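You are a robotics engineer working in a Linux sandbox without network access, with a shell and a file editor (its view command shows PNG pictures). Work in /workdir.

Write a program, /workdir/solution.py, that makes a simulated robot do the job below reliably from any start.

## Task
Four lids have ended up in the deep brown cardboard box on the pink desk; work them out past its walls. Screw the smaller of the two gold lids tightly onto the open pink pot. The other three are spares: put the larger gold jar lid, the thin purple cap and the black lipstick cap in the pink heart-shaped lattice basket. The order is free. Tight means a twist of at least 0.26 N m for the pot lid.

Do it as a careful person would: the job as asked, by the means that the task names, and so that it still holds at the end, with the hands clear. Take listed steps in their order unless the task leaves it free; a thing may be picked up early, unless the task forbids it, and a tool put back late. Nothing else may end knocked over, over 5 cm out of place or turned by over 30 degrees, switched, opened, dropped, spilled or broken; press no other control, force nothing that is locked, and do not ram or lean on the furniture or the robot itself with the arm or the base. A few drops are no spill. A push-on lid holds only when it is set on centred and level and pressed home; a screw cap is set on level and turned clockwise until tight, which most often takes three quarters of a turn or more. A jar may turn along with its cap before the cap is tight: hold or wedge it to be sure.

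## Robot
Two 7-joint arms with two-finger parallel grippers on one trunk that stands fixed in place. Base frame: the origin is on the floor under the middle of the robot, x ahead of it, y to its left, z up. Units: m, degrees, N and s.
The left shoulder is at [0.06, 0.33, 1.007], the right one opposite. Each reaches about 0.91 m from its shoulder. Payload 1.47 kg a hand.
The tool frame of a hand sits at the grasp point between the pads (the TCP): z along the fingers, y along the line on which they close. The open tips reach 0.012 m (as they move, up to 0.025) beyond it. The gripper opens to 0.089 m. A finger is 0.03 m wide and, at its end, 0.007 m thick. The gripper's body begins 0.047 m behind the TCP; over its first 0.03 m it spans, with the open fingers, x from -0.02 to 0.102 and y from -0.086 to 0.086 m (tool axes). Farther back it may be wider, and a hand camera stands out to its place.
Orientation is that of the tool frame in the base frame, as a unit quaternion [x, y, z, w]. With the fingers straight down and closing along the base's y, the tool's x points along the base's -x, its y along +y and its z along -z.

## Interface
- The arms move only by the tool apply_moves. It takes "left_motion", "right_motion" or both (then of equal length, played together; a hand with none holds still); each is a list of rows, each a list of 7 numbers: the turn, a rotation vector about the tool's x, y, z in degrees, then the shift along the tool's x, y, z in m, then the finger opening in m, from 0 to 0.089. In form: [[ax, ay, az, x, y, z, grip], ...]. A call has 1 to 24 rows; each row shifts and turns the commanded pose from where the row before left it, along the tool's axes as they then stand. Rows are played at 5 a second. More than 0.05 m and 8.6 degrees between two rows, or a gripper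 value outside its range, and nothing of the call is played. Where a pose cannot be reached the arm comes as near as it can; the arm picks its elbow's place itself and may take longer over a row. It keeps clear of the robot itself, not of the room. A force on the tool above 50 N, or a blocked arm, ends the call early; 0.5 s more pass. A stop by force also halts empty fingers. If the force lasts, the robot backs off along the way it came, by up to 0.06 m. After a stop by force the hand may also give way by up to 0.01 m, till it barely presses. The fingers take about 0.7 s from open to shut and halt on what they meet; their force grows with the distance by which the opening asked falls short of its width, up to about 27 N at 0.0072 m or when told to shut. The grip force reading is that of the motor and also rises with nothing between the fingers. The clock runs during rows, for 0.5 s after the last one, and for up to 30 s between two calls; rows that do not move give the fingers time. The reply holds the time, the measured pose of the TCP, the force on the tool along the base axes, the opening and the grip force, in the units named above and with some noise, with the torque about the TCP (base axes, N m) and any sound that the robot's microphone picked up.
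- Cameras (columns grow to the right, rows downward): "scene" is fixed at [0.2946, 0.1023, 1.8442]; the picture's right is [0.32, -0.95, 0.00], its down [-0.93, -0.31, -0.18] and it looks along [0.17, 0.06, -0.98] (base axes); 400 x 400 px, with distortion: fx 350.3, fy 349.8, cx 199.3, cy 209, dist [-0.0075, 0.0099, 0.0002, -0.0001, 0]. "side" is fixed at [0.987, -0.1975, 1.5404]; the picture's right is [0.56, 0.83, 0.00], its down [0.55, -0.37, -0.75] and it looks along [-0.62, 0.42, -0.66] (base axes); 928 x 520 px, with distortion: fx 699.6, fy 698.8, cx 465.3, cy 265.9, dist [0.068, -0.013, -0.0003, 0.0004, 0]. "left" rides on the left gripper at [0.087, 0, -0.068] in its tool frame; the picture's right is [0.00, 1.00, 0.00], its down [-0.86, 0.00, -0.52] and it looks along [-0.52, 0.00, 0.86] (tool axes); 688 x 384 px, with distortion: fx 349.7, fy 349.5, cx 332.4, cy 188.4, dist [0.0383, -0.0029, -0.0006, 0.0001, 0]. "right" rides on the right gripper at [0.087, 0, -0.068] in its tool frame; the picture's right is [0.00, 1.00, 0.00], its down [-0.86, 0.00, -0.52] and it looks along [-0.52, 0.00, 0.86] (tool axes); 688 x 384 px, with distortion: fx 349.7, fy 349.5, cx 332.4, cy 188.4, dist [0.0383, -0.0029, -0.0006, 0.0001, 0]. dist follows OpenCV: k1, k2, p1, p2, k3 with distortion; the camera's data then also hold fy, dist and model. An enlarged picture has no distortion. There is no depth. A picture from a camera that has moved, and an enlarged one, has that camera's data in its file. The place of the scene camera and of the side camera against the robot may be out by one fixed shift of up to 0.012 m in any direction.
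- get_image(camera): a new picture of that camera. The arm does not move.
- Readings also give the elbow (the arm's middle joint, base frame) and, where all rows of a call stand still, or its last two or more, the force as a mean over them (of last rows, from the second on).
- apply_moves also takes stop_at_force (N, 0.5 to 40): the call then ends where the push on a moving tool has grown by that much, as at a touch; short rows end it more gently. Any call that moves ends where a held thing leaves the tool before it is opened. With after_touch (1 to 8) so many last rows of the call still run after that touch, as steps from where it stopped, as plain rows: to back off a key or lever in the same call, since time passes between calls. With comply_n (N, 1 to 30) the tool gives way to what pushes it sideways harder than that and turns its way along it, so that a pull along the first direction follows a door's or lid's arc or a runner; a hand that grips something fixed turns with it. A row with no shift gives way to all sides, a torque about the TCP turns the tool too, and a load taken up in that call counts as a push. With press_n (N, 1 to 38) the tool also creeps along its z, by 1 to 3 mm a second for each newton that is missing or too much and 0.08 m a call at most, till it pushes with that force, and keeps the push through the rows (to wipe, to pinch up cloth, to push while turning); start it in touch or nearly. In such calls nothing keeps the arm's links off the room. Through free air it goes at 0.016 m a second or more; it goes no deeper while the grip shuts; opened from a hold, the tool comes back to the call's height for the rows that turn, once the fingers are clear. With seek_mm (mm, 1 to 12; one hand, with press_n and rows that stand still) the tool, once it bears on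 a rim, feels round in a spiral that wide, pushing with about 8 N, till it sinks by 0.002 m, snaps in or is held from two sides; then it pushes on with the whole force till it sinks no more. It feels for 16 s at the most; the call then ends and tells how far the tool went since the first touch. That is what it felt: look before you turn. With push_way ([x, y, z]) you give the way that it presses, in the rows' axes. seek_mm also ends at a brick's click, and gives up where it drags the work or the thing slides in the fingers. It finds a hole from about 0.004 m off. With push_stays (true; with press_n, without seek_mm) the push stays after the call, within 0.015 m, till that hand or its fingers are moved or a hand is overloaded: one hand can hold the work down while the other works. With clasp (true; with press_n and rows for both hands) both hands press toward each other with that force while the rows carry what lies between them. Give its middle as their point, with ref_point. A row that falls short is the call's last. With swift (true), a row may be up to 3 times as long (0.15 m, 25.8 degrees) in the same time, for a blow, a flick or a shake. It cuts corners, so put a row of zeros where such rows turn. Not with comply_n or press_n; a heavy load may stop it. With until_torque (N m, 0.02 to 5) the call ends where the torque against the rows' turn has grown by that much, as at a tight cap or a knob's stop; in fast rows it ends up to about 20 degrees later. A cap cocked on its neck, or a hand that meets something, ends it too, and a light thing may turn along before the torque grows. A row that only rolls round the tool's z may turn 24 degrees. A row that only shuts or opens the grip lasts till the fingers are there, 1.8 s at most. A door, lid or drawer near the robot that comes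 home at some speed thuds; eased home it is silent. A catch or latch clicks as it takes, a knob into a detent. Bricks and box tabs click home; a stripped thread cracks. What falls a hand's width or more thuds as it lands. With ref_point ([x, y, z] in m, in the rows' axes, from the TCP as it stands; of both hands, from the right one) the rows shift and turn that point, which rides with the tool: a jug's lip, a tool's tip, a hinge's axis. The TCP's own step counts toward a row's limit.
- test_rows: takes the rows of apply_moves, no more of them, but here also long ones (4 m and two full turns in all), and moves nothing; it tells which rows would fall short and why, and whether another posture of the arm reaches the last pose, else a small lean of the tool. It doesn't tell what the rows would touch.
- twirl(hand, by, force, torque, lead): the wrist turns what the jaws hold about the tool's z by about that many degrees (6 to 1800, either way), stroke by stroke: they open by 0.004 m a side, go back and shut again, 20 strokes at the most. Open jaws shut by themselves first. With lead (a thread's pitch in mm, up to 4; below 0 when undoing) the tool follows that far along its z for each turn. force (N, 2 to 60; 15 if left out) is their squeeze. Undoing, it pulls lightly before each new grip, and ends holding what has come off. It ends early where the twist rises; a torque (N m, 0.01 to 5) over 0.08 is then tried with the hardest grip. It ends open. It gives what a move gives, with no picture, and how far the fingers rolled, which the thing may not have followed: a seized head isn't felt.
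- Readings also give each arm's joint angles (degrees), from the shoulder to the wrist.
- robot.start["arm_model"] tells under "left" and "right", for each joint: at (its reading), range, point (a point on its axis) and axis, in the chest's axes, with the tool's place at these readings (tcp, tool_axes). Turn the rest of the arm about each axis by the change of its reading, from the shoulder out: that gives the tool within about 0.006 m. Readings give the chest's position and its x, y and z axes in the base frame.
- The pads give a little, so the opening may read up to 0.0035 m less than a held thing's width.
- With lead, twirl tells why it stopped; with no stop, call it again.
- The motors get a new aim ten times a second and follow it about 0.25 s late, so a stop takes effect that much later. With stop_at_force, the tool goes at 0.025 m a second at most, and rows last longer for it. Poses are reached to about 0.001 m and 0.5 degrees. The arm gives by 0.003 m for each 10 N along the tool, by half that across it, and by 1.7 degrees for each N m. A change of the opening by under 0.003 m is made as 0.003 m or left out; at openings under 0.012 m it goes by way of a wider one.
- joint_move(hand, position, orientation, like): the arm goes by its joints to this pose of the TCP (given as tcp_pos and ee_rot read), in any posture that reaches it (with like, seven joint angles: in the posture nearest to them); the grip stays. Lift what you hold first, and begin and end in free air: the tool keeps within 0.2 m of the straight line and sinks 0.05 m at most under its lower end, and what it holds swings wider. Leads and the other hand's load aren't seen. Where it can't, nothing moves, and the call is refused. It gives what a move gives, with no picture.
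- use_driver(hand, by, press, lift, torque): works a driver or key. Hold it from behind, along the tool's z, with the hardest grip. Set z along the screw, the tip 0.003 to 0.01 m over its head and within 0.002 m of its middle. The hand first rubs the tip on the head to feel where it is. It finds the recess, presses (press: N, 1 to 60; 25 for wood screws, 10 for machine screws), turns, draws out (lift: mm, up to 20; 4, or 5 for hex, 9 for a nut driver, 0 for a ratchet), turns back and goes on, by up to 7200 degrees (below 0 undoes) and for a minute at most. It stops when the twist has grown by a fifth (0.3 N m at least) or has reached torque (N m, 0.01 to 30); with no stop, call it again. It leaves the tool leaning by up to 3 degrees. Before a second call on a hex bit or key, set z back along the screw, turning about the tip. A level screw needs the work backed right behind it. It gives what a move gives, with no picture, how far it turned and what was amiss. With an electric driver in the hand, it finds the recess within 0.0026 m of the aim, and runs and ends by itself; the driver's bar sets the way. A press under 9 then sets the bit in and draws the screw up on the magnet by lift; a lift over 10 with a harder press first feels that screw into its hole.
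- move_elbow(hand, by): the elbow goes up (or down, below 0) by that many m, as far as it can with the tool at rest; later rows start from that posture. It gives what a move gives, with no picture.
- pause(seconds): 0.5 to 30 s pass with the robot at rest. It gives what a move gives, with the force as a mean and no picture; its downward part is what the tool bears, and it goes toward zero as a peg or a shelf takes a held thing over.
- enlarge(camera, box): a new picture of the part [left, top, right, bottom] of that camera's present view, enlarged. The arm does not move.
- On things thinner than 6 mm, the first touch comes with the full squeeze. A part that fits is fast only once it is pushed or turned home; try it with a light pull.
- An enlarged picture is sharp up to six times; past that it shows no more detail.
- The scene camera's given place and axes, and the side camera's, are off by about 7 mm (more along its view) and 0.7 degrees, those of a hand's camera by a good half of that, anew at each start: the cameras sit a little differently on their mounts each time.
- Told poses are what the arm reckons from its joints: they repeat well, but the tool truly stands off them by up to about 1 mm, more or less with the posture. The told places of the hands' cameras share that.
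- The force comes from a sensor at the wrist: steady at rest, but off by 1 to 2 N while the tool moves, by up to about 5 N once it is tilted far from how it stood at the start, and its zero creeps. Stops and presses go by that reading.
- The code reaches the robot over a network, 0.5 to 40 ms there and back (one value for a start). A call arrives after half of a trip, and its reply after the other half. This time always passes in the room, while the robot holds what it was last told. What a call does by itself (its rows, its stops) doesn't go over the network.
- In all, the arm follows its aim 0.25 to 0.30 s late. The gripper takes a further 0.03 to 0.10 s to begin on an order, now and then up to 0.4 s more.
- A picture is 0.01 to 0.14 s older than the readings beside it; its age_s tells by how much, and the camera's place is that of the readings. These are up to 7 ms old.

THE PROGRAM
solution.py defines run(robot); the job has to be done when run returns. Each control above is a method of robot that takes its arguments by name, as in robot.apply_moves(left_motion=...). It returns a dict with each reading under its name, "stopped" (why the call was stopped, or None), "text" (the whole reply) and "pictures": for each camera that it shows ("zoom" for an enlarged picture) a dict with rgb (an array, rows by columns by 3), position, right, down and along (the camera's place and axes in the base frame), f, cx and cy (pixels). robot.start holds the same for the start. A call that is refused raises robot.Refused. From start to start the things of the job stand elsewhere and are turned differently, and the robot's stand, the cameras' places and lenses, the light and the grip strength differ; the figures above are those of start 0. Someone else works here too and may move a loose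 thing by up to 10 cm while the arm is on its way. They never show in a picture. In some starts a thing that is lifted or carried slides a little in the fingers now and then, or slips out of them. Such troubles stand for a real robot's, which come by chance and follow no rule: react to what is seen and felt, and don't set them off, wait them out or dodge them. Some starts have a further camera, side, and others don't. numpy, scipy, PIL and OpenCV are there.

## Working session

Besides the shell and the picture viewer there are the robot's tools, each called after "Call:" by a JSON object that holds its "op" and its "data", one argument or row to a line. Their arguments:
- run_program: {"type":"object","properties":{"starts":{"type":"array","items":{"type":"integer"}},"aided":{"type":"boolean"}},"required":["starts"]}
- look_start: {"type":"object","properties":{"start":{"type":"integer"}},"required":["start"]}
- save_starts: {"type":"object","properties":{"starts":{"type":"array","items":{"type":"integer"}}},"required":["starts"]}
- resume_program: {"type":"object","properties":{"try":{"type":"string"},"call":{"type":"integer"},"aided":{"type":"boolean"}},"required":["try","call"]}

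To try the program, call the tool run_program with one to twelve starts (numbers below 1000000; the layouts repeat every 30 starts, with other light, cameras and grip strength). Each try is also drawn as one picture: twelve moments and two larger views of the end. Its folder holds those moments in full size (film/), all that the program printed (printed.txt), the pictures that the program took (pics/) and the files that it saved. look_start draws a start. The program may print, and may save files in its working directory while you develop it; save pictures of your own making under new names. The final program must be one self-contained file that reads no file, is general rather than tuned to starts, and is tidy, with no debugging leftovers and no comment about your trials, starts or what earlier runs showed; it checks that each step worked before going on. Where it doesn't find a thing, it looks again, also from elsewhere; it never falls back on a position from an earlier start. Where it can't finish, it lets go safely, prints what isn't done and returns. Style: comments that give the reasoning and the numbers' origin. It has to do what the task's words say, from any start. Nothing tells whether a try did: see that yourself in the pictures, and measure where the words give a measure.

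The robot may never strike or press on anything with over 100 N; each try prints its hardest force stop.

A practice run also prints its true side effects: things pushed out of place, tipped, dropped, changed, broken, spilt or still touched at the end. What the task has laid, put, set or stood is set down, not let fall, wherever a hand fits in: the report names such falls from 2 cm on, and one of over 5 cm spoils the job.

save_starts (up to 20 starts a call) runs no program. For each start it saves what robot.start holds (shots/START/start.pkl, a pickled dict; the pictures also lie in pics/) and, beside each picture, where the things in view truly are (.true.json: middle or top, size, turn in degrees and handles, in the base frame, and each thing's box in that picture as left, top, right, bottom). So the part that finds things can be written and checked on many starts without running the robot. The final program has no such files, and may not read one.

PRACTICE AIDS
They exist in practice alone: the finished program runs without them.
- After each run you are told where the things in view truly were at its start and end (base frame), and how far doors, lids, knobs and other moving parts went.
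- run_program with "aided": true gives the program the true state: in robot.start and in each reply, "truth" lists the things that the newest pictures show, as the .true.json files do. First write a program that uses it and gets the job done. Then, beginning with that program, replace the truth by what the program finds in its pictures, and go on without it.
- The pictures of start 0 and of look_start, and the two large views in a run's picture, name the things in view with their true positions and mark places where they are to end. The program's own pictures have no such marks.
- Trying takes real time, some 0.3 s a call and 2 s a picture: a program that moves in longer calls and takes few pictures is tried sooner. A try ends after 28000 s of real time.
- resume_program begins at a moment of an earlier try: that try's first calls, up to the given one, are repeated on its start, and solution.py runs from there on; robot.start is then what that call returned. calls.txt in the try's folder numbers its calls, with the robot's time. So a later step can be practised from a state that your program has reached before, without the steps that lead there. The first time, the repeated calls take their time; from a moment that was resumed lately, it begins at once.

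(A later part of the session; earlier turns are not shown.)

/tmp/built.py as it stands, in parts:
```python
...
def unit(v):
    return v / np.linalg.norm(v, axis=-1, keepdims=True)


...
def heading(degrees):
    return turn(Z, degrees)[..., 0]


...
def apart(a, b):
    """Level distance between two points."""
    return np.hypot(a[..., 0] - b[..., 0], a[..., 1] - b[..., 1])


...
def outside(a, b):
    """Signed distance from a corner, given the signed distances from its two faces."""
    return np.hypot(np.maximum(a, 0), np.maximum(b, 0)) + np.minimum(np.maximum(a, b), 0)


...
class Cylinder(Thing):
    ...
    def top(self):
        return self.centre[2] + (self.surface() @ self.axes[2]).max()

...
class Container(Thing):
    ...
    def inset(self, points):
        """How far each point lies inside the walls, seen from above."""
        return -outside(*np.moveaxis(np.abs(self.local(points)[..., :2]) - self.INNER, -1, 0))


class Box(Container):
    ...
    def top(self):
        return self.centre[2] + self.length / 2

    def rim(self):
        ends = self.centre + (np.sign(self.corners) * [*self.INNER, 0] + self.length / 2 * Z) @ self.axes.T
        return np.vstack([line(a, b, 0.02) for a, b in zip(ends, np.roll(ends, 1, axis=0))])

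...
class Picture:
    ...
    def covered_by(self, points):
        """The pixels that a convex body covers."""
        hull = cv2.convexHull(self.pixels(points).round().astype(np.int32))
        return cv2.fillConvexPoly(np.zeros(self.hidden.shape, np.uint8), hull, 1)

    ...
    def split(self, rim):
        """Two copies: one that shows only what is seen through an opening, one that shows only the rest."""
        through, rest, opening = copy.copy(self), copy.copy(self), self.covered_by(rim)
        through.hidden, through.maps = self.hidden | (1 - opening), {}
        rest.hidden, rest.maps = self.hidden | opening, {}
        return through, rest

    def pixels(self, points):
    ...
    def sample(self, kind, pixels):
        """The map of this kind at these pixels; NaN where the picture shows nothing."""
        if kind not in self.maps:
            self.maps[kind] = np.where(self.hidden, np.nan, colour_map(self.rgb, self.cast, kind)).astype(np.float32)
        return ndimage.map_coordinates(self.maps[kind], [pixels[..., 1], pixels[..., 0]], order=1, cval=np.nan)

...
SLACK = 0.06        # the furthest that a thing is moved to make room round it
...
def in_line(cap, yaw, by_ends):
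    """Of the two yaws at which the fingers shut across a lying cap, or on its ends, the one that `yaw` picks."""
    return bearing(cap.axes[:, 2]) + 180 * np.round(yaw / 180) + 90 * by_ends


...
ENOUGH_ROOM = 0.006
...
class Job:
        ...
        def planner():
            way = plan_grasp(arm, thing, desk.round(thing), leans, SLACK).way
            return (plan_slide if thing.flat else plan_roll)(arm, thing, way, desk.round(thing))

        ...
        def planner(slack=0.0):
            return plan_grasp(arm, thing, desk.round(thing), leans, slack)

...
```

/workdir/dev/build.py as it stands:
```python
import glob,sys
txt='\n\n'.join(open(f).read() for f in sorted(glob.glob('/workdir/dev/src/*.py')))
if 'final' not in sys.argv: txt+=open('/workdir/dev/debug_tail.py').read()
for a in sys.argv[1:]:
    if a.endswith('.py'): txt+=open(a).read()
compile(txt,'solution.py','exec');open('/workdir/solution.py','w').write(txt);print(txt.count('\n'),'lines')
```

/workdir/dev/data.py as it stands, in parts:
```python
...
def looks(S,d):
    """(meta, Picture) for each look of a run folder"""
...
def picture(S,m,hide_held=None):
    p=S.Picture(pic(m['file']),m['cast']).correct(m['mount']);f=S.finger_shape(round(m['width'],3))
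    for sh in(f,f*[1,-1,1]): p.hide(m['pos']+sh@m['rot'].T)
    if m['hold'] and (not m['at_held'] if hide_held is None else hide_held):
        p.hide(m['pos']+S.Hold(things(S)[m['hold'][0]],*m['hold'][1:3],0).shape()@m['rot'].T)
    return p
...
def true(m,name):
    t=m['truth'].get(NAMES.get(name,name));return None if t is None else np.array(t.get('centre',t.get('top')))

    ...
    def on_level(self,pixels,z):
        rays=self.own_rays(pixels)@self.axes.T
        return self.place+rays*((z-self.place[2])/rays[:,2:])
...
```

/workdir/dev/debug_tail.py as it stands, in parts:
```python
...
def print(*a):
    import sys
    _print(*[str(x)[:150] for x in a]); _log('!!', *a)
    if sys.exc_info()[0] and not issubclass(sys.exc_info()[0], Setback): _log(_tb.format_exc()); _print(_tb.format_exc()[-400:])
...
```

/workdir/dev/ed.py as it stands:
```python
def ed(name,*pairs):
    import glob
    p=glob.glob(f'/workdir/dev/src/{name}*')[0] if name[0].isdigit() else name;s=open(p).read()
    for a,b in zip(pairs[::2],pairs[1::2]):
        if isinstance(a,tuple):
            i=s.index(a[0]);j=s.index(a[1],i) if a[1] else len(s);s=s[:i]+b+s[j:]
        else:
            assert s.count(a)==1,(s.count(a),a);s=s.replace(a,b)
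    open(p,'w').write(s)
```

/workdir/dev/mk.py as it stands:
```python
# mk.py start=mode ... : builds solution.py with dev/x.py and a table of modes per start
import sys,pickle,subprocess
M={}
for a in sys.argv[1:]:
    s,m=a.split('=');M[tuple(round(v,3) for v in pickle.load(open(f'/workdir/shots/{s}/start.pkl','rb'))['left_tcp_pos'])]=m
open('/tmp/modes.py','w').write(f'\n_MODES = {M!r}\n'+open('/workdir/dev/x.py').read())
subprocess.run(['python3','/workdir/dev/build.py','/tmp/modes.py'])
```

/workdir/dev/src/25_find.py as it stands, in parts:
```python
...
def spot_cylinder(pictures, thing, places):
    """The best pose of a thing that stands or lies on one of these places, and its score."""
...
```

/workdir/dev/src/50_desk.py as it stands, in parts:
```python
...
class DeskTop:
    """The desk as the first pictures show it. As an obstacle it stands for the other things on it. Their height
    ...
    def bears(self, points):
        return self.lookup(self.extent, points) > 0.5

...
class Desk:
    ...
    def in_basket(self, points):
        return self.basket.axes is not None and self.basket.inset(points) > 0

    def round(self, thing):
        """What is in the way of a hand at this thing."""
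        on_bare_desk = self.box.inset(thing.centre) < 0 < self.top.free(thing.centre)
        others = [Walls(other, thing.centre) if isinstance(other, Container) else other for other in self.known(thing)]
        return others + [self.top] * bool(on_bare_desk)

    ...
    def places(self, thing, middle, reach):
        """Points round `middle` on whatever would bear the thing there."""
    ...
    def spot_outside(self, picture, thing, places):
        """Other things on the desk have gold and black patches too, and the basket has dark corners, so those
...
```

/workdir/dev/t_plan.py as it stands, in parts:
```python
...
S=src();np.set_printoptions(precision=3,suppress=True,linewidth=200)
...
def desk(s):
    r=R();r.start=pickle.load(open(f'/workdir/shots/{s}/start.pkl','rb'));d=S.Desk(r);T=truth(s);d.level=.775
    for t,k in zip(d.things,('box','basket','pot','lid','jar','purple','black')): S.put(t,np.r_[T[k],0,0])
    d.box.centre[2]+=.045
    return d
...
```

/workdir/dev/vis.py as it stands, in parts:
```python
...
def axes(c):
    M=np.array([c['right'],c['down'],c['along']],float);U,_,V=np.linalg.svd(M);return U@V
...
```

```bash
cd /workdir; python3 - <<'E'
import sys;sys.path.insert(0,'dev')
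from ed import ed
ed('60','''        """Draw a thing off the walls with the shut fingertips on its top. That also tells which way up a lid lies."""''',
'''        """Draw a thing off the walls with the shut fingertips on its top. That also tells which way up a lid lies."""''',
'''            return (plan_slide if thing.flat else plan_roll)(arm, thing, way, desk.round(thing))
''','''            if not thing.low:  # a standing cap topples that way once its top has gone as far as it is wide
                way = unit(way) * thing.width
            return (plan_roll if thing.lying else plan_slide)(arm, thing, way, desk.round(thing))
''',
'0.006 + thing.length * thing.flat)','0.006 if thing.lying else 0.02)  # 0.02: into a hollow',
'''            if not unfelt and (gap > ENOUGH_ROOM or not thing.low or planner(SLACK).room < gap + 0.002):''',
'''            if not unfelt and (gap > (ENOUGH_ROOM if thing.low else 0) or planner(SLACK).room < gap + 0.002):''')
ed('15','''    def gap(self, points):
        return outside(np.abs(self.inset(points) + self.WALL / 2)''','''    def hull(self):
        return self.centre + np.vstack([self.corners + side * self.length / 2 * Z for side in (-1, 1)]) @ self.axes.T

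    def gap(self, points):
        return outside(np.abs(self.inset(points) + self.WALL / 2)''')
ed('50','picture.split(np.vstack([box.rim(), box.rim() - box.length * Z]))[1]','picture.split(box.hull())[1]',
'''            ringed = (picture.sample("desk", picture.pixels(ring)) < 0.08).mean(1) > 0.85
''','''            unlike = picture.split(self.box.hull())[1].sample("desk", picture.pixels(ring))
            ringed = ((unlike < 0.08).mean(1) > 0.5) & ((unlike >= 0.08).mean(1) < 0.15)
''')
E
cat dev/t_plan.py | head -40; cat dev/t_decoy3.py
```

```text
import sys,time;sys.path.insert(0,'/workdir/dev')
from data import *
S=src();np.set_printoptions(precision=3,suppress=True,linewidth=200)
class R: pass
def ang(rot):
    y=rot[:,1];yaw=S.bearing(y)-90;r=(S.turn(S.Z,yaw)@S.FINGERS_DOWN).T@rot
    return np.round([yaw%360,np.degrees(np.arctan2(r[0,2],r[0,0])),np.degrees(np.arcsin(np.clip(y[2],-1,1)))])
def desk(s):
    r=R();r.start=pickle.load(open(f'/workdir/shots/{s}/start.pkl','rb'));d=S.Desk(r);T=truth(s);d.level=.775
    for t,k in zip(d.things,('box','basket','pot','lid','jar','purple','black')): S.put(t,np.r_[T[k],0,0])
    d.box.centre[2]+=.045
    return d
if __name__=='__main__':
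  for s in range(30):
    d=desk(s);L,Rr=d.arms;pot=d.pot
    if not L.reaches(pot.centre+.12*S.Z): L,Rr=Rr,L
    t=time.time();p=S.plan_tightening(L,Rr,pot,S.at_height(pot.centre,pot.top+S.GRIP_HEIGHT),[d.box,d.basket])
    print(s,L.name[0],pot.centre[:2],ang(p.rot)[0],f'{p.room:.4f}',ang(p.way[0].rot),round(p.way[1].pos[0]-pot.centre[0],3),round(S.apart(p.way[1].pos-Rr.wrist_back*p.way[1].rot[:,2],Rr.shoulder),3),ang(p.way[1].rot)[0],round(time.time()-t,1))
import sys,time;sys.path.insert(0,'/workdir/dev')
from t_plan import *
from t_decoy import ring
from multiprocessing import Pool
R=pickle.load(open('/tmp/decoy2.pkl','rb'))
def samples(top,pts): return {k:np.array([p.sample(k,p.pixels(pts)) for p in top.pictures]) for k in('desk','hueless','black')}
def one(i):
    C=[c for c in R[i][0] if c['score']>=.55]
    if not C: return [],None
    dd=glob.glob('/workdir/runs/*'+C[0]['run'].lstrip('/'))[0]
    s=int(dd.split('start')[-1]);L=looks(S,dd);d=desk(s%30);later={m['arm']:m for m in L}
    first=[m for m in L if not np.any(m['mount'])];rest=[m for m in L if np.any(m['mount']) and m['file']]
    views=[picture(S,dict(m,mount=later[m['arm']]['mount'],cast=later[m['arm']]['cast'])) for m in first]
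    d.box.centre,d.box.axes=rest[0]['things']['box'];d.top=S.DeskTop(views,d.box);t=d.caps[1]
    for c in C:
        pose=c['pose'];p=picture(S,next(m for m in L if m['n']==c['n']))
        c['S']=samples(d.top,pose[:3]+np.outer([-.3,0,.3],S.pose_axes(pose)[:,2]*t.length))
        c['r']=[ring(p,t,pose,g) for g in(.005,.008,.014)]
    g=R[i][1]['g']
    return C,samples(d.top,g+d.box.centre)
with Pool(2) as P: out=P.map(one,range(len(R)),1)
pickle.dump(out,open('/tmp/decoy3.pkl','wb'))
```

```bash
cd /workdir; cat > dev/t_out.py <<'E'
import sys,time;sys.path.insert(0,'/workdir/dev')
from t_plan import *
from multiprocessing import Pool
def one(dd):
    s=int(dd.split('start')[-1]);L=looks(S,dd);d=desk(s%30);later={m['arm']:m for m in L};out=[]
    first=[m for m in L if not np.any(m['mount'])];rest=[m for m in L if np.any(m['mount']) and m['file']]
    if not rest: return []
    views=[picture(S,dict(m,mount=later[m['arm']]['mount'],cast=later[m['arm']]['cast'])) for m in first]
    d.box.centre,d.box.axes=rest[0]['things']['box'];d.top=S.DeskTop(views,d.box);t=d.caps[1];last=None
    for m in rest:
        if true(m,t.name) is not None: last=true(m,t.name)
        if m['hold'] or m['pos'][2]<.98 or last is None: continue
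        p=picture(S,m);d.level=m['level'];d.lid_on_pot=m['lid_on_pot']
        for o in d.things: o.centre,o.axes=m['things'][o.name]
        mid=p.on_level([p.middle],d.level+.045)[0];_,r=p.split(d.box.rim())
        pl=d.places(t,mid,.3);pl=pl[(d.box.inset(pl)<0)&d.top.bears(pl)]
        pose,score=d.spot_outside(r,t,pl)
        opn=d.box.inset(last)<0 and not d.in_basket(last)
        out.append(dict(run=dd[-12:],n=m['n'],open=bool(opn),last=last,score=score,pose=pose,err=999 if pose is None else S.apart(pose,last)*1e3,off=S.apart(mid,last)))
    return out
if __name__=='__main__':
    D=[d for a in sys.argv[1:] for d in sorted(glob.glob('/workdir/runs/'+a)) if os.path.exists(d+'/looks.pkl')]
    with Pool(2) as P: R=sum(P.map(one,D,1),[])
    pickle.dump(R,open('/tmp/out.pkl','wb'));print(len(R))
    for x in R:
        if x['pose'] is not None and x['err']>8: print('FALSE',x['run'],x['n'],x['pose'],round(x['score'],2),x['last'])
    for x in R:
        if x['open'] and x['off']<.15: print('open',x['run'],x['n'],x['last'],round(x['off'],3),x['pose'],round(x['score'],2))
E
time OMP_NUM_THREADS=1 python3 dev/t_out.py '035*' '031*' '032*' '033*' '034*'
```

```text
502
FALSE /035_start17 119 [ 0.844  0.189  0.787 97.125 90.   ] 0.63 [ 0.585 -0.03   0.8  ]
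FALSE /035_start17 198 [ 0.843  0.19   0.787 93.375 90.   ] 0.6 [0.699 0.248 0.796]
FALSE /035_start17 300 [ 0.845  0.19   0.786 95.625 90.   ] 0.61 [0.699 0.248 0.796]
FALSE /035_start21 116 [ 0.795  0.188  0.786 94.5   90.   ] 0.65 [ 0.535 -0.03   0.8  ]
FALSE /035_start21 169 [ 0.469  0.178  0.786 12.75  90.   ] 0.66 [0.499 0.035 0.79 ]
FALSE /035_start21 182 [ 0.47   0.179  0.786 11.25  90.   ] 0.65 [0.508 0.034 0.79 ]
FALSE /035_start29 137 [ 0.481  0.233  0.785 19.5   90.   ] 0.65 [0.536 0.1   0.8  ]
FALSE s/035_start5 116 [ 0.845  0.135  0.785 95.625 90.   ] 0.66 [ 0.585 -0.08   0.8  ]
FALSE s/035_start6 59 [ 0.53   0.131  0.785  3.    90.   ] 0.63 [ 0.535 -0.08   0.8  ]
FALSE s/035_start6 72 [ 0.534  0.13   0.786  1.875 90.   ] 0.69 [ 0.535 -0.08   0.8  ]
FALSE s/035_start6 117 [ 0.796  0.139  0.786 93.375 90.   ] 0.63 [ 0.535 -0.08   0.8  ]
FALSE /035_start65 117 [ 0.845  0.136  0.786 94.125 90.   ] 0.63 [ 0.585 -0.08   0.8  ]
FALSE /031_start61 74 [ 0.586  0.18   0.786  5.625 90.   ] 0.62 [ 0.585 -0.03   0.8  ]
FALSE /031_start61 138 [ 0.584  0.18   0.786  4.125 90.   ] 0.61 [ 0.585 -0.03   0.8  ]
FALSE /031_start61 190 [ 0.581  0.18   0.786  4.5   90.   ] 0.61 [ 0.585 -0.03   0.8  ]
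FALSE /031_start65 123 [ 0.845  0.135  0.786 95.25  90.   ] 0.6 [ 0.585 -0.08   0.8  ]
FALSE /034_start70 93 [ 0.559  0.011  0.786  0.    90.   ] 0.73 [ 0.685 -0.18   0.8  ]
FALSE /034_start70 211 [  0.687   0.21    0.785 101.625  90.   ] 0.61 [0.831 0.226 0.814]
FALSE /034_start72 148 [  0.673   0.347   0.79  136.5    90.   ] 0.61 [0.683 0.35  0.8  ]
FALSE /034_start73 145 [  0.665   0.297   0.79  135.375  90.   ] 0.6 [0.677 0.3   0.8  ]
FALSE /034_start76 95 [ 0.472  0.228  0.786  8.625 90.   ] 0.67 [0.535 0.02  0.8  ]
FALSE /034_start77 116 [ 0.844  0.184  0.785 95.625 90.   ] 0.65 [ 0.585 -0.03   0.8  ]
open /035_start17 184 [0.654 0.176 0.796] 0.03 [0.654 0.174 0.797 0.    0.   ] 0.88
open /035_start17 198 [0.699 0.248 0.796] 0.009 [ 0.843  0.19   0.787 93.375 90.   ] 0.6
open /035_start17 201 [0.699 0.248 0.796] 0.008 None 0.0
open /035_start17 204 [0.699 0.248 0.796] 0.012 None 0.0
open /035_start17 217 [0.699 0.248 0.796] 0.092 None 0.0
open /035_start17 220 [0.699 0.248 0.796] 0.088 None 0.0
open /035_start17 223 [0.699 0.248 0.796] 0.05 None 0.0
open /035_start17 226 [0.699 0.248 0.796] 0.051 None 0.0
open /035_start17 300 [0.699 0.248 0.796] 0.011 [ 0.845  0.19   0.786 95.625 90.   ] 0.61
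open /035_start17 303 [0.699 0.248 0.796] 0.008 None 0.0
open /035_start17 306 [0.699 0.248 0.796] 0.013 None 0.0
open /035_start17 319 [0.699 0.248 0.796] 0.09 None 0.0
open /035_start17 322 [0.699 0.248 0.796] 0.087 None 0.0
open /035_start17 325 [0.699 0.248 0.796] 0.045 None 0.0
open /035_start17 328 [0.699 0.248 0.796] 0.05 None 0.0
open /035_start29 151 [0.562 0.166 0.796] 0.029 None 0.0
open /035_start29 154 [0.562 0.166 0.796] 0.029 None 0.0
open /035_start29 157 [0.562 0.166 0.796] 0.024 [0.562 0.167 0.795 0.    0.   ] 0.84
open /035_start29 160 [0.562 0.166 0.796] 0.146 None 0.0
open /035_start29 163 [0.562 0.166 0.796] 0.145 [0.564 0.165 0.795 0.    0.   ] 0.63
open /035_start29 169 [0.562 0.166 0.796] 0.005 None 0.0
open /035_start29 175 [0.562 0.166 0.796] 0.137 None 0.0
open /035_start29 178 [0.562 0.166 0.796] 0.134 None 0.0
open /035_start29 253 [0.562 0.166 0.796] 0.005 None 0.0
open /035_start29 256 [0.562 0.166 0.796] 0.008 None 0.0
open /035_start29 259 [0.562 0.166 0.796] 0.003 None 0.0
open /035_start29 262 [0.562 0.166 0.796] 0.15 None 0.0
open /035_start29 265 [0.562 0.166 0.796] 0.146 [0.564 0.164 0.796 0.    0.   ] 0.66
open /035_start29 271 [0.562 0.166 0.796] 0.004 None 0.0
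open /035_start29 277 [0.562 0.166 0.796] 0.135 [0.561 0.167 0.796 0.    0.   ] 0.75
open /035_start29 280 [0.562 0.166 0.796] 0.006 None 0.0
open /035_start29 283 [0.562 0.166 0.796] 0.132 None 0.0
open /035_start29 298 [0.562 0.166 0.796] 0.006 None 0.0
open /031_start65 454 [0.526 0.079 0.786] 0.096 [  0.527   0.079   0.786 154.5    90.   ] 0.77
open /031_start65 457 [0.526 0.079 0.786] 0.095 [  0.526   0.078   0.786 154.125  90.   ] 0.81
open /031_start70 190 [ 0.561 -0.047  0.796] 0.008 [ 0.562 -0.046  0.796  0.     0.   ] 0.92
open /034_start62 138 [0.656 0.231 0.786] 0.008 [ 0.654  0.228  0.786 75.75  90.   ] 0.67
open /034_start62 141 [0.656 0.231 0.786] 0.028 [ 0.655  0.231  0.786 74.625 90.   ] 0.78
open /034_start70 186 [ 0.562 -0.041  0.796] 0.007 [ 0.562 -0.04   0.795  0.     0.   ] 0.92
real	2m1.727s
user	3m52.019s
sys	0m4.684s
```

```bash
cd /workdir; cat > dev/t_o2.py <<'E'
import sys,time;sys.path.insert(0,'/workdir/dev')
from t_plan import *
dd=glob.glob('/workdir/runs/'+sys.argv[1])[0];s=int(dd.split('start')[-1]);L=looks(S,dd);d=desk(s%30);later={m['arm']:m for m in L}
first=[m for m in L if not np.any(m['mount'])];rest=[m for m in L if np.any(m['mount']) and m['file']]
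views=[picture(S,dict(m,mount=later[m['arm']]['mount'],cast=later[m['arm']]['cast'])) for m in first]
d.box.centre,d.box.axes=rest[0]['things']['box'];d.top=S.DeskTop(views,d.box);t=d.caps[1]
for n in map(int,sys.argv[2:]):
    m=next(m for m in L if m['n']==n);p=picture(S,m);d.level=m['level'];c=true(m,t.name)
    for o in d.things: o.centre,o.axes=m['things'][o.name]
    _,r=p.split(d.box.rim());pl=d.places(t,c,.02)
    pose,score=S.spot_cylinder([r],t,pl);print(n,c,pose,score)
    ring=c+.028*S.heading(np.arange(0,360,15))
    print(np.round(r.split(d.box.hull())[1].sample('desk',p.pixels(ring)),2))
    print('plain',np.round([q.sample('desk',q.pixels(c[None]))[0] for q in d.top.pictures],2))
    print('hueless',r.sample('hueless',r.pixels(c+np.outer([-.021,0,.021],S.Z))), 'black',r.sample('black',r.pixels(c+np.outer([-.021,0,.021],S.Z))))
E
OMP_NUM_THREADS=1 python3 dev/t_o2.py 035_start29 151 154 169 253;OMP_NUM_THREADS=1 python3 dev/t_o2.py 035_start17 198 217
```

```text
151 [0.562 0.166 0.796] [0.561 0.166 0.795 0.    0.   ] 0.8781073479608141
[ 0.  0.  0.  0.  0.  0.  0.  0.  0.  0.  0.  0.  0.  0.  0.  0. nan nan nan nan nan  0.  0.  0.]
plain [nan  0. nan  0.  0.  0.  0. nan nan nan nan nan nan nan]
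hueless [0.431 0.375 0.298] black [0.359 0.293 0.252]
154 [0.562 0.166 0.796] [  0.568   0.154   0.785 176.625  90.   ] 0.39615823415097917
[ 0.  0.  0.  0.  0.  0.  0.  0.  0.  0.  0.  0.  0.  0. nan nan nan nan nan nan nan nan  0.  0.]
plain [nan  0. nan  0.  0.  0.  0. nan nan nan nan nan nan nan]
hueless [0.299 0.457 0.9  ] black [1.185 0.63  0.584]
169 [0.562 0.166 0.796] [  0.568   0.155   0.785 124.875  90.   ] 0.5334884786792622
[ 0.  0.  0.  0.  0.  0.  0.  0.  0.  0.  0.  0.  0.  0.  0.  0. nan nan nan nan nan  0.  0.  0.]
plain [nan  0. nan  0.  0.  0.  0. nan nan nan nan nan nan nan]
hueless [0.549 0.546 0.544] black [0.433 0.418 0.4  ]
253 [0.562 0.166 0.796] [0.561 0.167 0.796 0.    0.   ] 0.4387318164570216
[0.   0.   0.   0.   0.   0.   0.   0.   0.   0.   0.   0.   0.   0.   0.   0.   0.16  nan  nan  nan 0.22 0.   0.   0.  ]
plain [nan  0. nan  0.  0.  0.  0. nan nan nan nan nan nan nan]
hueless [0.641 0.628 0.611] black [0.471 0.448 0.422]
198 [0.699 0.248 0.796] [ 0.7    0.248  0.787  0.375 90.   ] 0.5112450874272276
[0.   0.   0.   0.   0.   0.   0.   0.   0.   0.01 0.01 0.   0.   0.   0.   0.   0.   0.   0.   0.   0.   0.   0.   0.  ]
plain [ nan  nan 0.03 0.    nan 0.   0.    nan  nan  nan  nan  nan  nan  nan]
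hueless [0.173 0.175 0.176] black [1.122 1.142 1.142]
217 [0.699 0.248 0.796] [0.7   0.247 0.797 0.    0.   ] 0.5074555764448409
[0.05 0.05 0.   0.   0.   0.   0.   0.   0.01 0.03 0.02 0.04 0.04 0.   0.   0.   0.   0.   0.   0.   0.   0.   0.   0.03]
plain [ nan  nan 0.03 0.    nan 0.   0.    nan  nan  nan  nan  nan  nan  nan]
hueless [0.378 0.348 0.212] black [1.342 1.288 0.845]
```

```bash
cd /workdir; cat >> dev/t_o2.py <<'E'
    u,v=p.pixels(c+.02*S.Z).round().astype(int);b=cv2.GaussianBlur(p.rgb.astype(np.float32),(0,0),1.2)
    print('cast',p.cast,'row',*[tuple(b[v,u+k].round(1).tolist()) for k in range(-14,15,4)])
E
OMP_NUM_THREADS=1 python3 dev/t_o2.py 035_start29 151 169 253 | grep cast;OMP_NUM_THREADS=1 python3 dev/t_o2.py 035_start17 198 184| grep cast;  OMP_NUM_THREADS=1 python3 dev/t_o2.py 035_start6 134 137| grep "cast\|hueless"; OMP_NUM_THREADS=1 python3 dev/t_o2.py 034_start70 186| grep "cast\|hueless"
```

```text
cast [-0.022  0.018] row (138.89999389648438, 81.9000015258789, 93.80000305175781) (27.0, 13.5, 14.300000190734863) (13.0, 6.199999809265137, 4.800000190734863) (13.5, 6.900000095367432, 6.199999809265137) (11.5, 6.400000095367432, 5.300000190734863) (10.399999618530273, 3.9000000953674316, 3.9000000953674316) (22.0, 11.699999809265137, 12.800000190734863) (67.4000015258789, 37.29999923706055, 43.20000076293945)
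cast [-0.022  0.018] row (159.39999389648438, 98.69999694824219, 112.0999984741211) (29.399999618530273, 14.300000190734863, 13.899999618530273) (19.200000762939453, 8.100000381469727, 5.400000095367432) (19.0, 8.600000381469727, 6.400000095367432) (18.0, 10.100000381469727, 8.300000190734863) (18.0, 10.100000381469727, 9.699999809265137) (40.400001525878906, 20.700000762939453, 23.0) (136.6999969482422, 77.9000015258789, 89.69999694824219)
cast [-0.022  0.018] row (160.8000030517578, 100.80000305175781, 114.4000015258789) (29.100000381469727, 14.699999809265137, 15.699999809265137) (17.600000381469727, 6.0, 5.300000190734863) (15.5, 5.900000095367432, 4.400000095367432) (15.399999618530273, 7.699999809265137, 6.699999809265137) (15.699999809265137, 7.099999904632568, 7.0) (35.599998474121094, 17.0, 19.700000762939453) (124.69999694824219, 71.0999984741211, 82.0)
cast [-0.001 -0.007] row (170.8000030517578, 111.69999694824219, 108.4000015258789) (57.70000076293945, 45.70000076293945, 39.599998474121094) (52.0, 45.29999923706055, 40.20000076293945) (83.4000015258789, 79.4000015258789, 75.5) (92.19999694824219, 88.5, 84.5) (88.9000015258789, 84.69999694824219, 80.9000015258789) (87.19999694824219, 80.80000305175781, 77.4000015258789) (80.5, 57.099998474121094, 56.599998474121094)
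cast [-0.001 -0.007] row (176.10000610351562, 106.4000015258789, 115.69999694824219) (93.0999984741211, 72.5999984741211, 72.69999694824219) (56.70000076293945, 50.20000076293945, 49.20000076293945) (53.79999923706055, 48.70000076293945, 47.29999923706055) (53.099998474121094, 45.599998474121094, 46.0) (49.5, 43.0, 41.900001525878906) (46.70000076293945, 39.5, 38.5) (55.20000076293945, 37.0, 38.599998474121094)
hueless [nan nan nan] black [nan nan nan]
cast [-0.01  -0.015] row (13.899999618530273, 7.400000095367432, 2.0) (5.900000095367432, 3.5999999046325684, 2.0) (3.0999999046325684, 1.5, 1.7000000476837158) (1.5, 0.30000001192092896, 0.20000000298023224) (1.7000000476837158, 0.8999999761581421, 0.800000011920929) (3.299999952316284, 1.2000000476837158, 1.100000023841858) (11.399999618530273, 7.199999809265137, 5.900000095367432) (16.700000762939453, 10.0, 4.800000190734863)
hueless [nan nan nan] black [nan nan nan]
cast [-0.01  -0.015] row (16.5, 10.800000190734863, 5.099999904632568) (9.399999618530273, 5.900000095367432, 4.0) (6.900000095367432, 4.599999904632568, 4.099999904632568) (7.699999809265137, 5.0, 3.9000000953674316) (7.900000095367432, 5.900000095367432, 4.199999809265137) (6.699999809265137, 3.799999952316284, 3.9000000953674316) (9.899999618530273, 6.099999904632568, 4.800000190734863) (23.600000381469727, 16.200000762939453, 7.800000190734863)
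hueless [0.083 0.083 0.082] black [0.559 0.557 0.556]
cast [-0.011 -0.023] row (53.599998474121094, 33.0, 33.20000076293945) (33.099998474121094, 26.700000762939453, 25.100000381469727) (32.099998474121094, 26.0, 24.399999618530273) (31.799999237060547, 25.700000762939453, 24.200000762939453) (32.5, 26.200000762939453, 24.700000762939453) (33.400001525878906, 27.200000762939453, 25.5) (39.599998474121094, 28.0, 27.100000381469727) (108.19999694824219, 60.900001525878906, 65.19999694824219)
```

```bash
cd /workdir; python3 - <<'E'
import sys;sys.path.insert(0,'dev')
from ed import ed
ed('50',('''            unlike = picture.split(self.box.hull())''','''            return ringed |'''),
'''            desk = picture.sample("desk", picture.pixels(ring)) < 0.08
            ringed = (desk.mean(1) > 0.5) & ((desk | picture.in_line(self.box.hull(), ring)).mean(1) > 0.85)
''','desk shows all round it, or showed at first where it is now.','desk or box shows all round it, or desk showed at first where it is now.')
ed('20','''    def hide(self, points):''','''    def in_line(self, body, points):
        """Which of the points lie in front of a convex body or behind it."""
        return ndimage.map_coordinates(self.covered_by(body), np.moveaxis(self.pixels(points), -1, 0)[::-1], order=0) > 0

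    def hide(self, points):''')
E
awk 'length>120{print FILENAME": "$0}' dev/src/*.py; time OMP_NUM_THREADS=1 python3 dev/t_out.py '035*' '031*' '032*' '033*' '034*' | grep -v start17.*None
```

```text
dev/src/20_picture.py:         return ndimage.map_coordinates(self.covered_by(body), np.moveaxis(self.pixels(points), -1, 0)[::-1], order=0) > 0
502
FALSE s/035_start6 59 [ 0.53   0.131  0.785  3.    90.   ] 0.63 [ 0.535 -0.08   0.8  ]
FALSE s/035_start6 72 [ 0.534  0.13   0.786  1.875 90.   ] 0.69 [ 0.535 -0.08   0.8  ]
FALSE /031_start61 74 [ 0.586  0.18   0.786  5.625 90.   ] 0.62 [ 0.585 -0.03   0.8  ]
FALSE /031_start61 138 [ 0.584  0.18   0.786  4.125 90.   ] 0.61 [ 0.585 -0.03   0.8  ]
FALSE /031_start61 190 [ 0.581  0.18   0.786  4.5   90.   ] 0.61 [ 0.585 -0.03   0.8  ]
FALSE /031_start65 143 [ 0.729 -0.15   0.786 88.5   90.   ] 0.61 [0.692 0.006 0.79 ]
FALSE /034_start70 93 [ 0.559  0.011  0.786  0.    90.   ] 0.73 [ 0.685 -0.18   0.8  ]
FALSE /034_start72 148 [  0.673   0.347   0.79  136.5    90.   ] 0.61 [0.683 0.35  0.8  ]
FALSE /034_start73 145 [  0.665   0.297   0.79  135.375  90.   ] 0.6 [0.677 0.3   0.8  ]
open /035_start17 184 [0.654 0.176 0.796] 0.03 [0.654 0.174 0.797 0.    0.   ] 0.88
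open /035_start29 151 [0.562 0.166 0.796] 0.029 None 0.0
open /035_start29 154 [0.562 0.166 0.796] 0.029 None 0.0
open /035_start29 157 [0.562 0.166 0.796] 0.024 [0.562 0.167 0.795 0.    0.   ] 0.84
open /035_start29 160 [0.562 0.166 0.796] 0.146 None 0.0
open /035_start29 163 [0.562 0.166 0.796] 0.145 [0.564 0.165 0.795 0.    0.   ] 0.63
open /035_start29 169 [0.562 0.166 0.796] 0.005 None 0.0
open /035_start29 175 [0.562 0.166 0.796] 0.137 None 0.0
open /035_start29 178 [0.562 0.166 0.796] 0.134 None 0.0
open /035_start29 253 [0.562 0.166 0.796] 0.005 None 0.0
open /035_start29 256 [0.562 0.166 0.796] 0.008 None 0.0
open /035_start29 259 [0.562 0.166 0.796] 0.003 None 0.0
open /035_start29 262 [0.562 0.166 0.796] 0.15 None 0.0
open /035_start29 265 [0.562 0.166 0.796] 0.146 [0.564 0.164 0.796 0.    0.   ] 0.66
open /035_start29 271 [0.562 0.166 0.796] 0.004 None 0.0
open /035_start29 277 [0.562 0.166 0.796] 0.135 [0.561 0.167 0.796 0.    0.   ] 0.75
open /035_start29 280 [0.562 0.166 0.796] 0.006 None 0.0
open /035_start29 283 [0.562 0.166 0.796] 0.132 None 0.0
open /035_start29 298 [0.562 0.166 0.796] 0.006 None 0.0
open /031_start65 454 [0.526 0.079 0.786] 0.096 [  0.527   0.079   0.786 154.5    90.   ] 0.77
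open /031_start65 457 [0.526 0.079 0.786] 0.095 [  0.526   0.078   0.786 154.125  90.   ] 0.81
open /031_start70 190 [ 0.561 -0.047  0.796] 0.008 [ 0.562 -0.046  0.796  0.     0.   ] 0.92
open /034_start62 138 [0.656 0.231 0.786] 0.008 [ 0.654  0.228  0.786 75.75  90.   ] 0.67
open /034_start62 141 [0.656 0.231 0.786] 0.028 [ 0.655  0.231  0.786 74.625 90.   ] 0.78
open /034_start70 186 [ 0.562 -0.041  0.796] 0.007 [ 0.562 -0.04   0.795  0.     0.   ] 0.92
real	1m53.810s
user	3m37.398s
sys	0m5.465s
```

```bash
cd /workdir; python3 - <<'E'
import sys;sys.path.insert(0,'dev')
from ed import ed
ed('20',('''        return ndimage.map_coordinates(self.covered_by''','''
    def hide'''),'''        columns, rows = np.moveaxis(self.pixels(points), -1, 0)
        return ndimage.map_coordinates(self.covered_by(body), [rows, columns], order=0) > 0
''')
E
cat >> dev/t_o2.py <<'E'
    mid=p.on_level([p.middle],d.level+.045)[0];pl=d.places(t,mid,.3);pl=pl[(d.box.inset(pl)<0)&d.top.bears(pl)]
    sc=S.spot_cylinder
    def sp(*a):
        r=sc(*a);print('  spot',len(a[2]),(S.apart(a[2],c)<.006).sum(),r);return r
    S.spot_cylinder=sp;print(d.spot_outside(r,t,pl));S.spot_cylinder=sc
E
OMP_NUM_THREADS=1 python3 dev/t_o2.py 035_start29 151 175 178 | grep -A1 "spot"
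```

```text
  spot 5224 7 (array([ 0.55 ,  0.155,  0.785, 41.625, 90.   ]), np.float64(0.474884622851134))
(None, 0.0)
--
  spot 6784 7 (array([0.561, 0.167, 0.795, 0.   , 0.   ]), np.float64(0.5133912950764288))
(None, 0.0)
--
  spot 4012 0 (array([ 0.746,  0.239,  0.785, 98.25 , 90.   ]), np.float64(0.827315023359418))
(None, 0.0)
```

```bash
cd /workdir; cp dev/src/20_picture.py /tmp/20_before.py; (OMP_NUM_THREADS=1 python3 dev/t_ghost.py '035*' '031*' '034*' | grep lipstick); python3 - <<'E'
import sys;sys.path.insert(0,'dev')
from ed import ed
ed('20','''        hue = np.hypot(np.maximum(np.abs(reddish - 0.2) - 0.15, 0), bluish - 0.03)
''','''        veil = 0.4 * np.clip((np.log(16) - green) / 0.5, 0, 1)  # stray light from the desk reddens the darkest pixels
        hue = np.hypot(reddish - np.clip(reddish, 0.05, 0.35 + veil), bluish - 0.03)
''')
E
(OMP_NUM_THREADS=1 python3 dev/t_ghost.py '035*' '031*' '034*' | grep lipstick);  OMP_NUM_THREADS=1 python3 dev/t_out.py '035*' '031*' '032*' '033*' '034*' | grep -v start17.*None
```

```text
box lipstick cap true 151 [0.461 0.671 0.791] wrong 5 [0.675 0.694 0.725] absent 70 [0.376 0.376 0.414 0.417 0.464]
basket lipstick cap true 14 [0.409 0.559 0.82 ] wrong 23 [0.586 0.603 0.614] absent 77 [0.491 0.495 0.501 0.51  0.521]
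box lipstick cap true 151 [0.513 0.679 0.791] wrong 5 [0.702 0.707 0.725] absent 70 [0.376 0.376 0.414 0.417 0.464]
basket lipstick cap true 14 [0.409 0.559 0.82 ] wrong 23 [0.586 0.603 0.614] absent 77 [0.491 0.495 0.501 0.51  0.521]
502
FALSE s/035_start6 59 [ 0.53   0.131  0.785  3.    90.   ] 0.63 [ 0.535 -0.08   0.8  ]
FALSE s/035_start6 72 [ 0.534  0.13   0.786  1.875 90.   ] 0.69 [ 0.535 -0.08   0.8  ]
FALSE /031_start61 74 [ 0.586  0.18   0.786  5.625 90.   ] 0.62 [ 0.585 -0.03   0.8  ]
FALSE /031_start61 138 [ 0.584  0.18   0.786  4.125 90.   ] 0.61 [ 0.585 -0.03   0.8  ]
FALSE /031_start61 190 [ 0.581  0.18   0.786  4.5   90.   ] 0.61 [ 0.585 -0.03   0.8  ]
FALSE /031_start65 143 [ 0.729 -0.15   0.786 88.5   90.   ] 0.61 [0.692 0.006 0.79 ]
FALSE /034_start70 93 [ 0.559  0.011  0.786  0.    90.   ] 0.73 [ 0.685 -0.18   0.8  ]
FALSE /034_start72 148 [  0.673   0.347   0.79  136.5    90.   ] 0.61 [0.683 0.35  0.8  ]
FALSE /034_start73 145 [  0.665   0.297   0.79  135.375  90.   ] 0.6 [0.677 0.3   0.8  ]
open /035_start17 184 [0.654 0.176 0.796] 0.03 [0.654 0.174 0.797 0.    0.   ] 0.88
open /035_start29 151 [0.562 0.166 0.796] 0.029 [0.561 0.166 0.795 0.    0.   ] 0.93
open /035_start29 154 [0.562 0.166 0.796] 0.029 [0.562 0.166 0.795 0.    0.   ] 0.64
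open /035_start29 157 [0.562 0.166 0.796] 0.024 [0.562 0.167 0.795 0.    0.   ] 0.84
open /035_start29 160 [0.562 0.166 0.796] 0.146 None 0.0
open /035_start29 163 [0.562 0.166 0.796] 0.145 [0.564 0.165 0.795 0.    0.   ] 0.63
open /035_start29 169 [0.562 0.166 0.796] 0.005 [0.561 0.167 0.795 0.    0.   ] 0.94
open /035_start29 175 [0.562 0.166 0.796] 0.137 [0.561 0.167 0.795 0.    0.   ] 0.63
open /035_start29 178 [0.562 0.166 0.796] 0.134 None 0.0
open /035_start29 253 [0.562 0.166 0.796] 0.005 [0.561 0.167 0.796 0.    0.   ] 0.93
open /035_start29 256 [0.562 0.166 0.796] 0.008 [0.562 0.167 0.796 0.    0.   ] 0.75
open /035_start29 259 [0.562 0.166 0.796] 0.003 None 0.0
open /035_start29 262 [0.562 0.166 0.796] 0.15 None 0.0
open /035_start29 265 [0.562 0.166 0.796] 0.146 [0.564 0.164 0.796 0.    0.   ] 0.66
open /035_start29 271 [0.562 0.166 0.796] 0.004 [0.561 0.167 0.796 0.    0.   ] 0.96
open /035_start29 277 [0.562 0.166 0.796] 0.135 [0.561 0.167 0.796 0.    0.   ] 0.8
open /035_start29 280 [0.562 0.166 0.796] 0.006 [0.561 0.167 0.796 0.    0.   ] 0.96
open /035_start29 283 [0.562 0.166 0.796] 0.132 None 0.0
open /035_start29 298 [0.562 0.166 0.796] 0.006 [0.561 0.167 0.796 0.    0.   ] 0.96
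open /031_start65 454 [0.526 0.079 0.786] 0.096 [  0.527   0.079   0.786 154.5    90.   ] 0.77
open /031_start65 457 [0.526 0.079 0.786] 0.095 [  0.526   0.078   0.786 154.125  90.   ] 0.81
open /031_start70 190 [ 0.561 -0.047  0.796] 0.008 [ 0.562 -0.046  0.796  0.     0.   ] 0.92
open /034_start62 138 [0.656 0.231 0.786] 0.008 [ 0.654  0.228  0.786 75.75  90.   ] 0.67
open /034_start62 141 [0.656 0.231 0.786] 0.028 [ 0.655  0.231  0.786 74.625 90.   ] 0.78
open /034_start70 186 [ 0.562 -0.041  0.796] 0.007 [ 0.562 -0.04   0.795  0.     0.   ] 0.92
```

```bash
cd /workdir; python3 dev/mk.py 6=drop03002 29=drop03005 3=drop03107 8=drop03108 12=drop02209 19=drop03101; awk 'length>120{print FILENAME": "$0}' dev/src/*.py
```

```text
2007 lines
```

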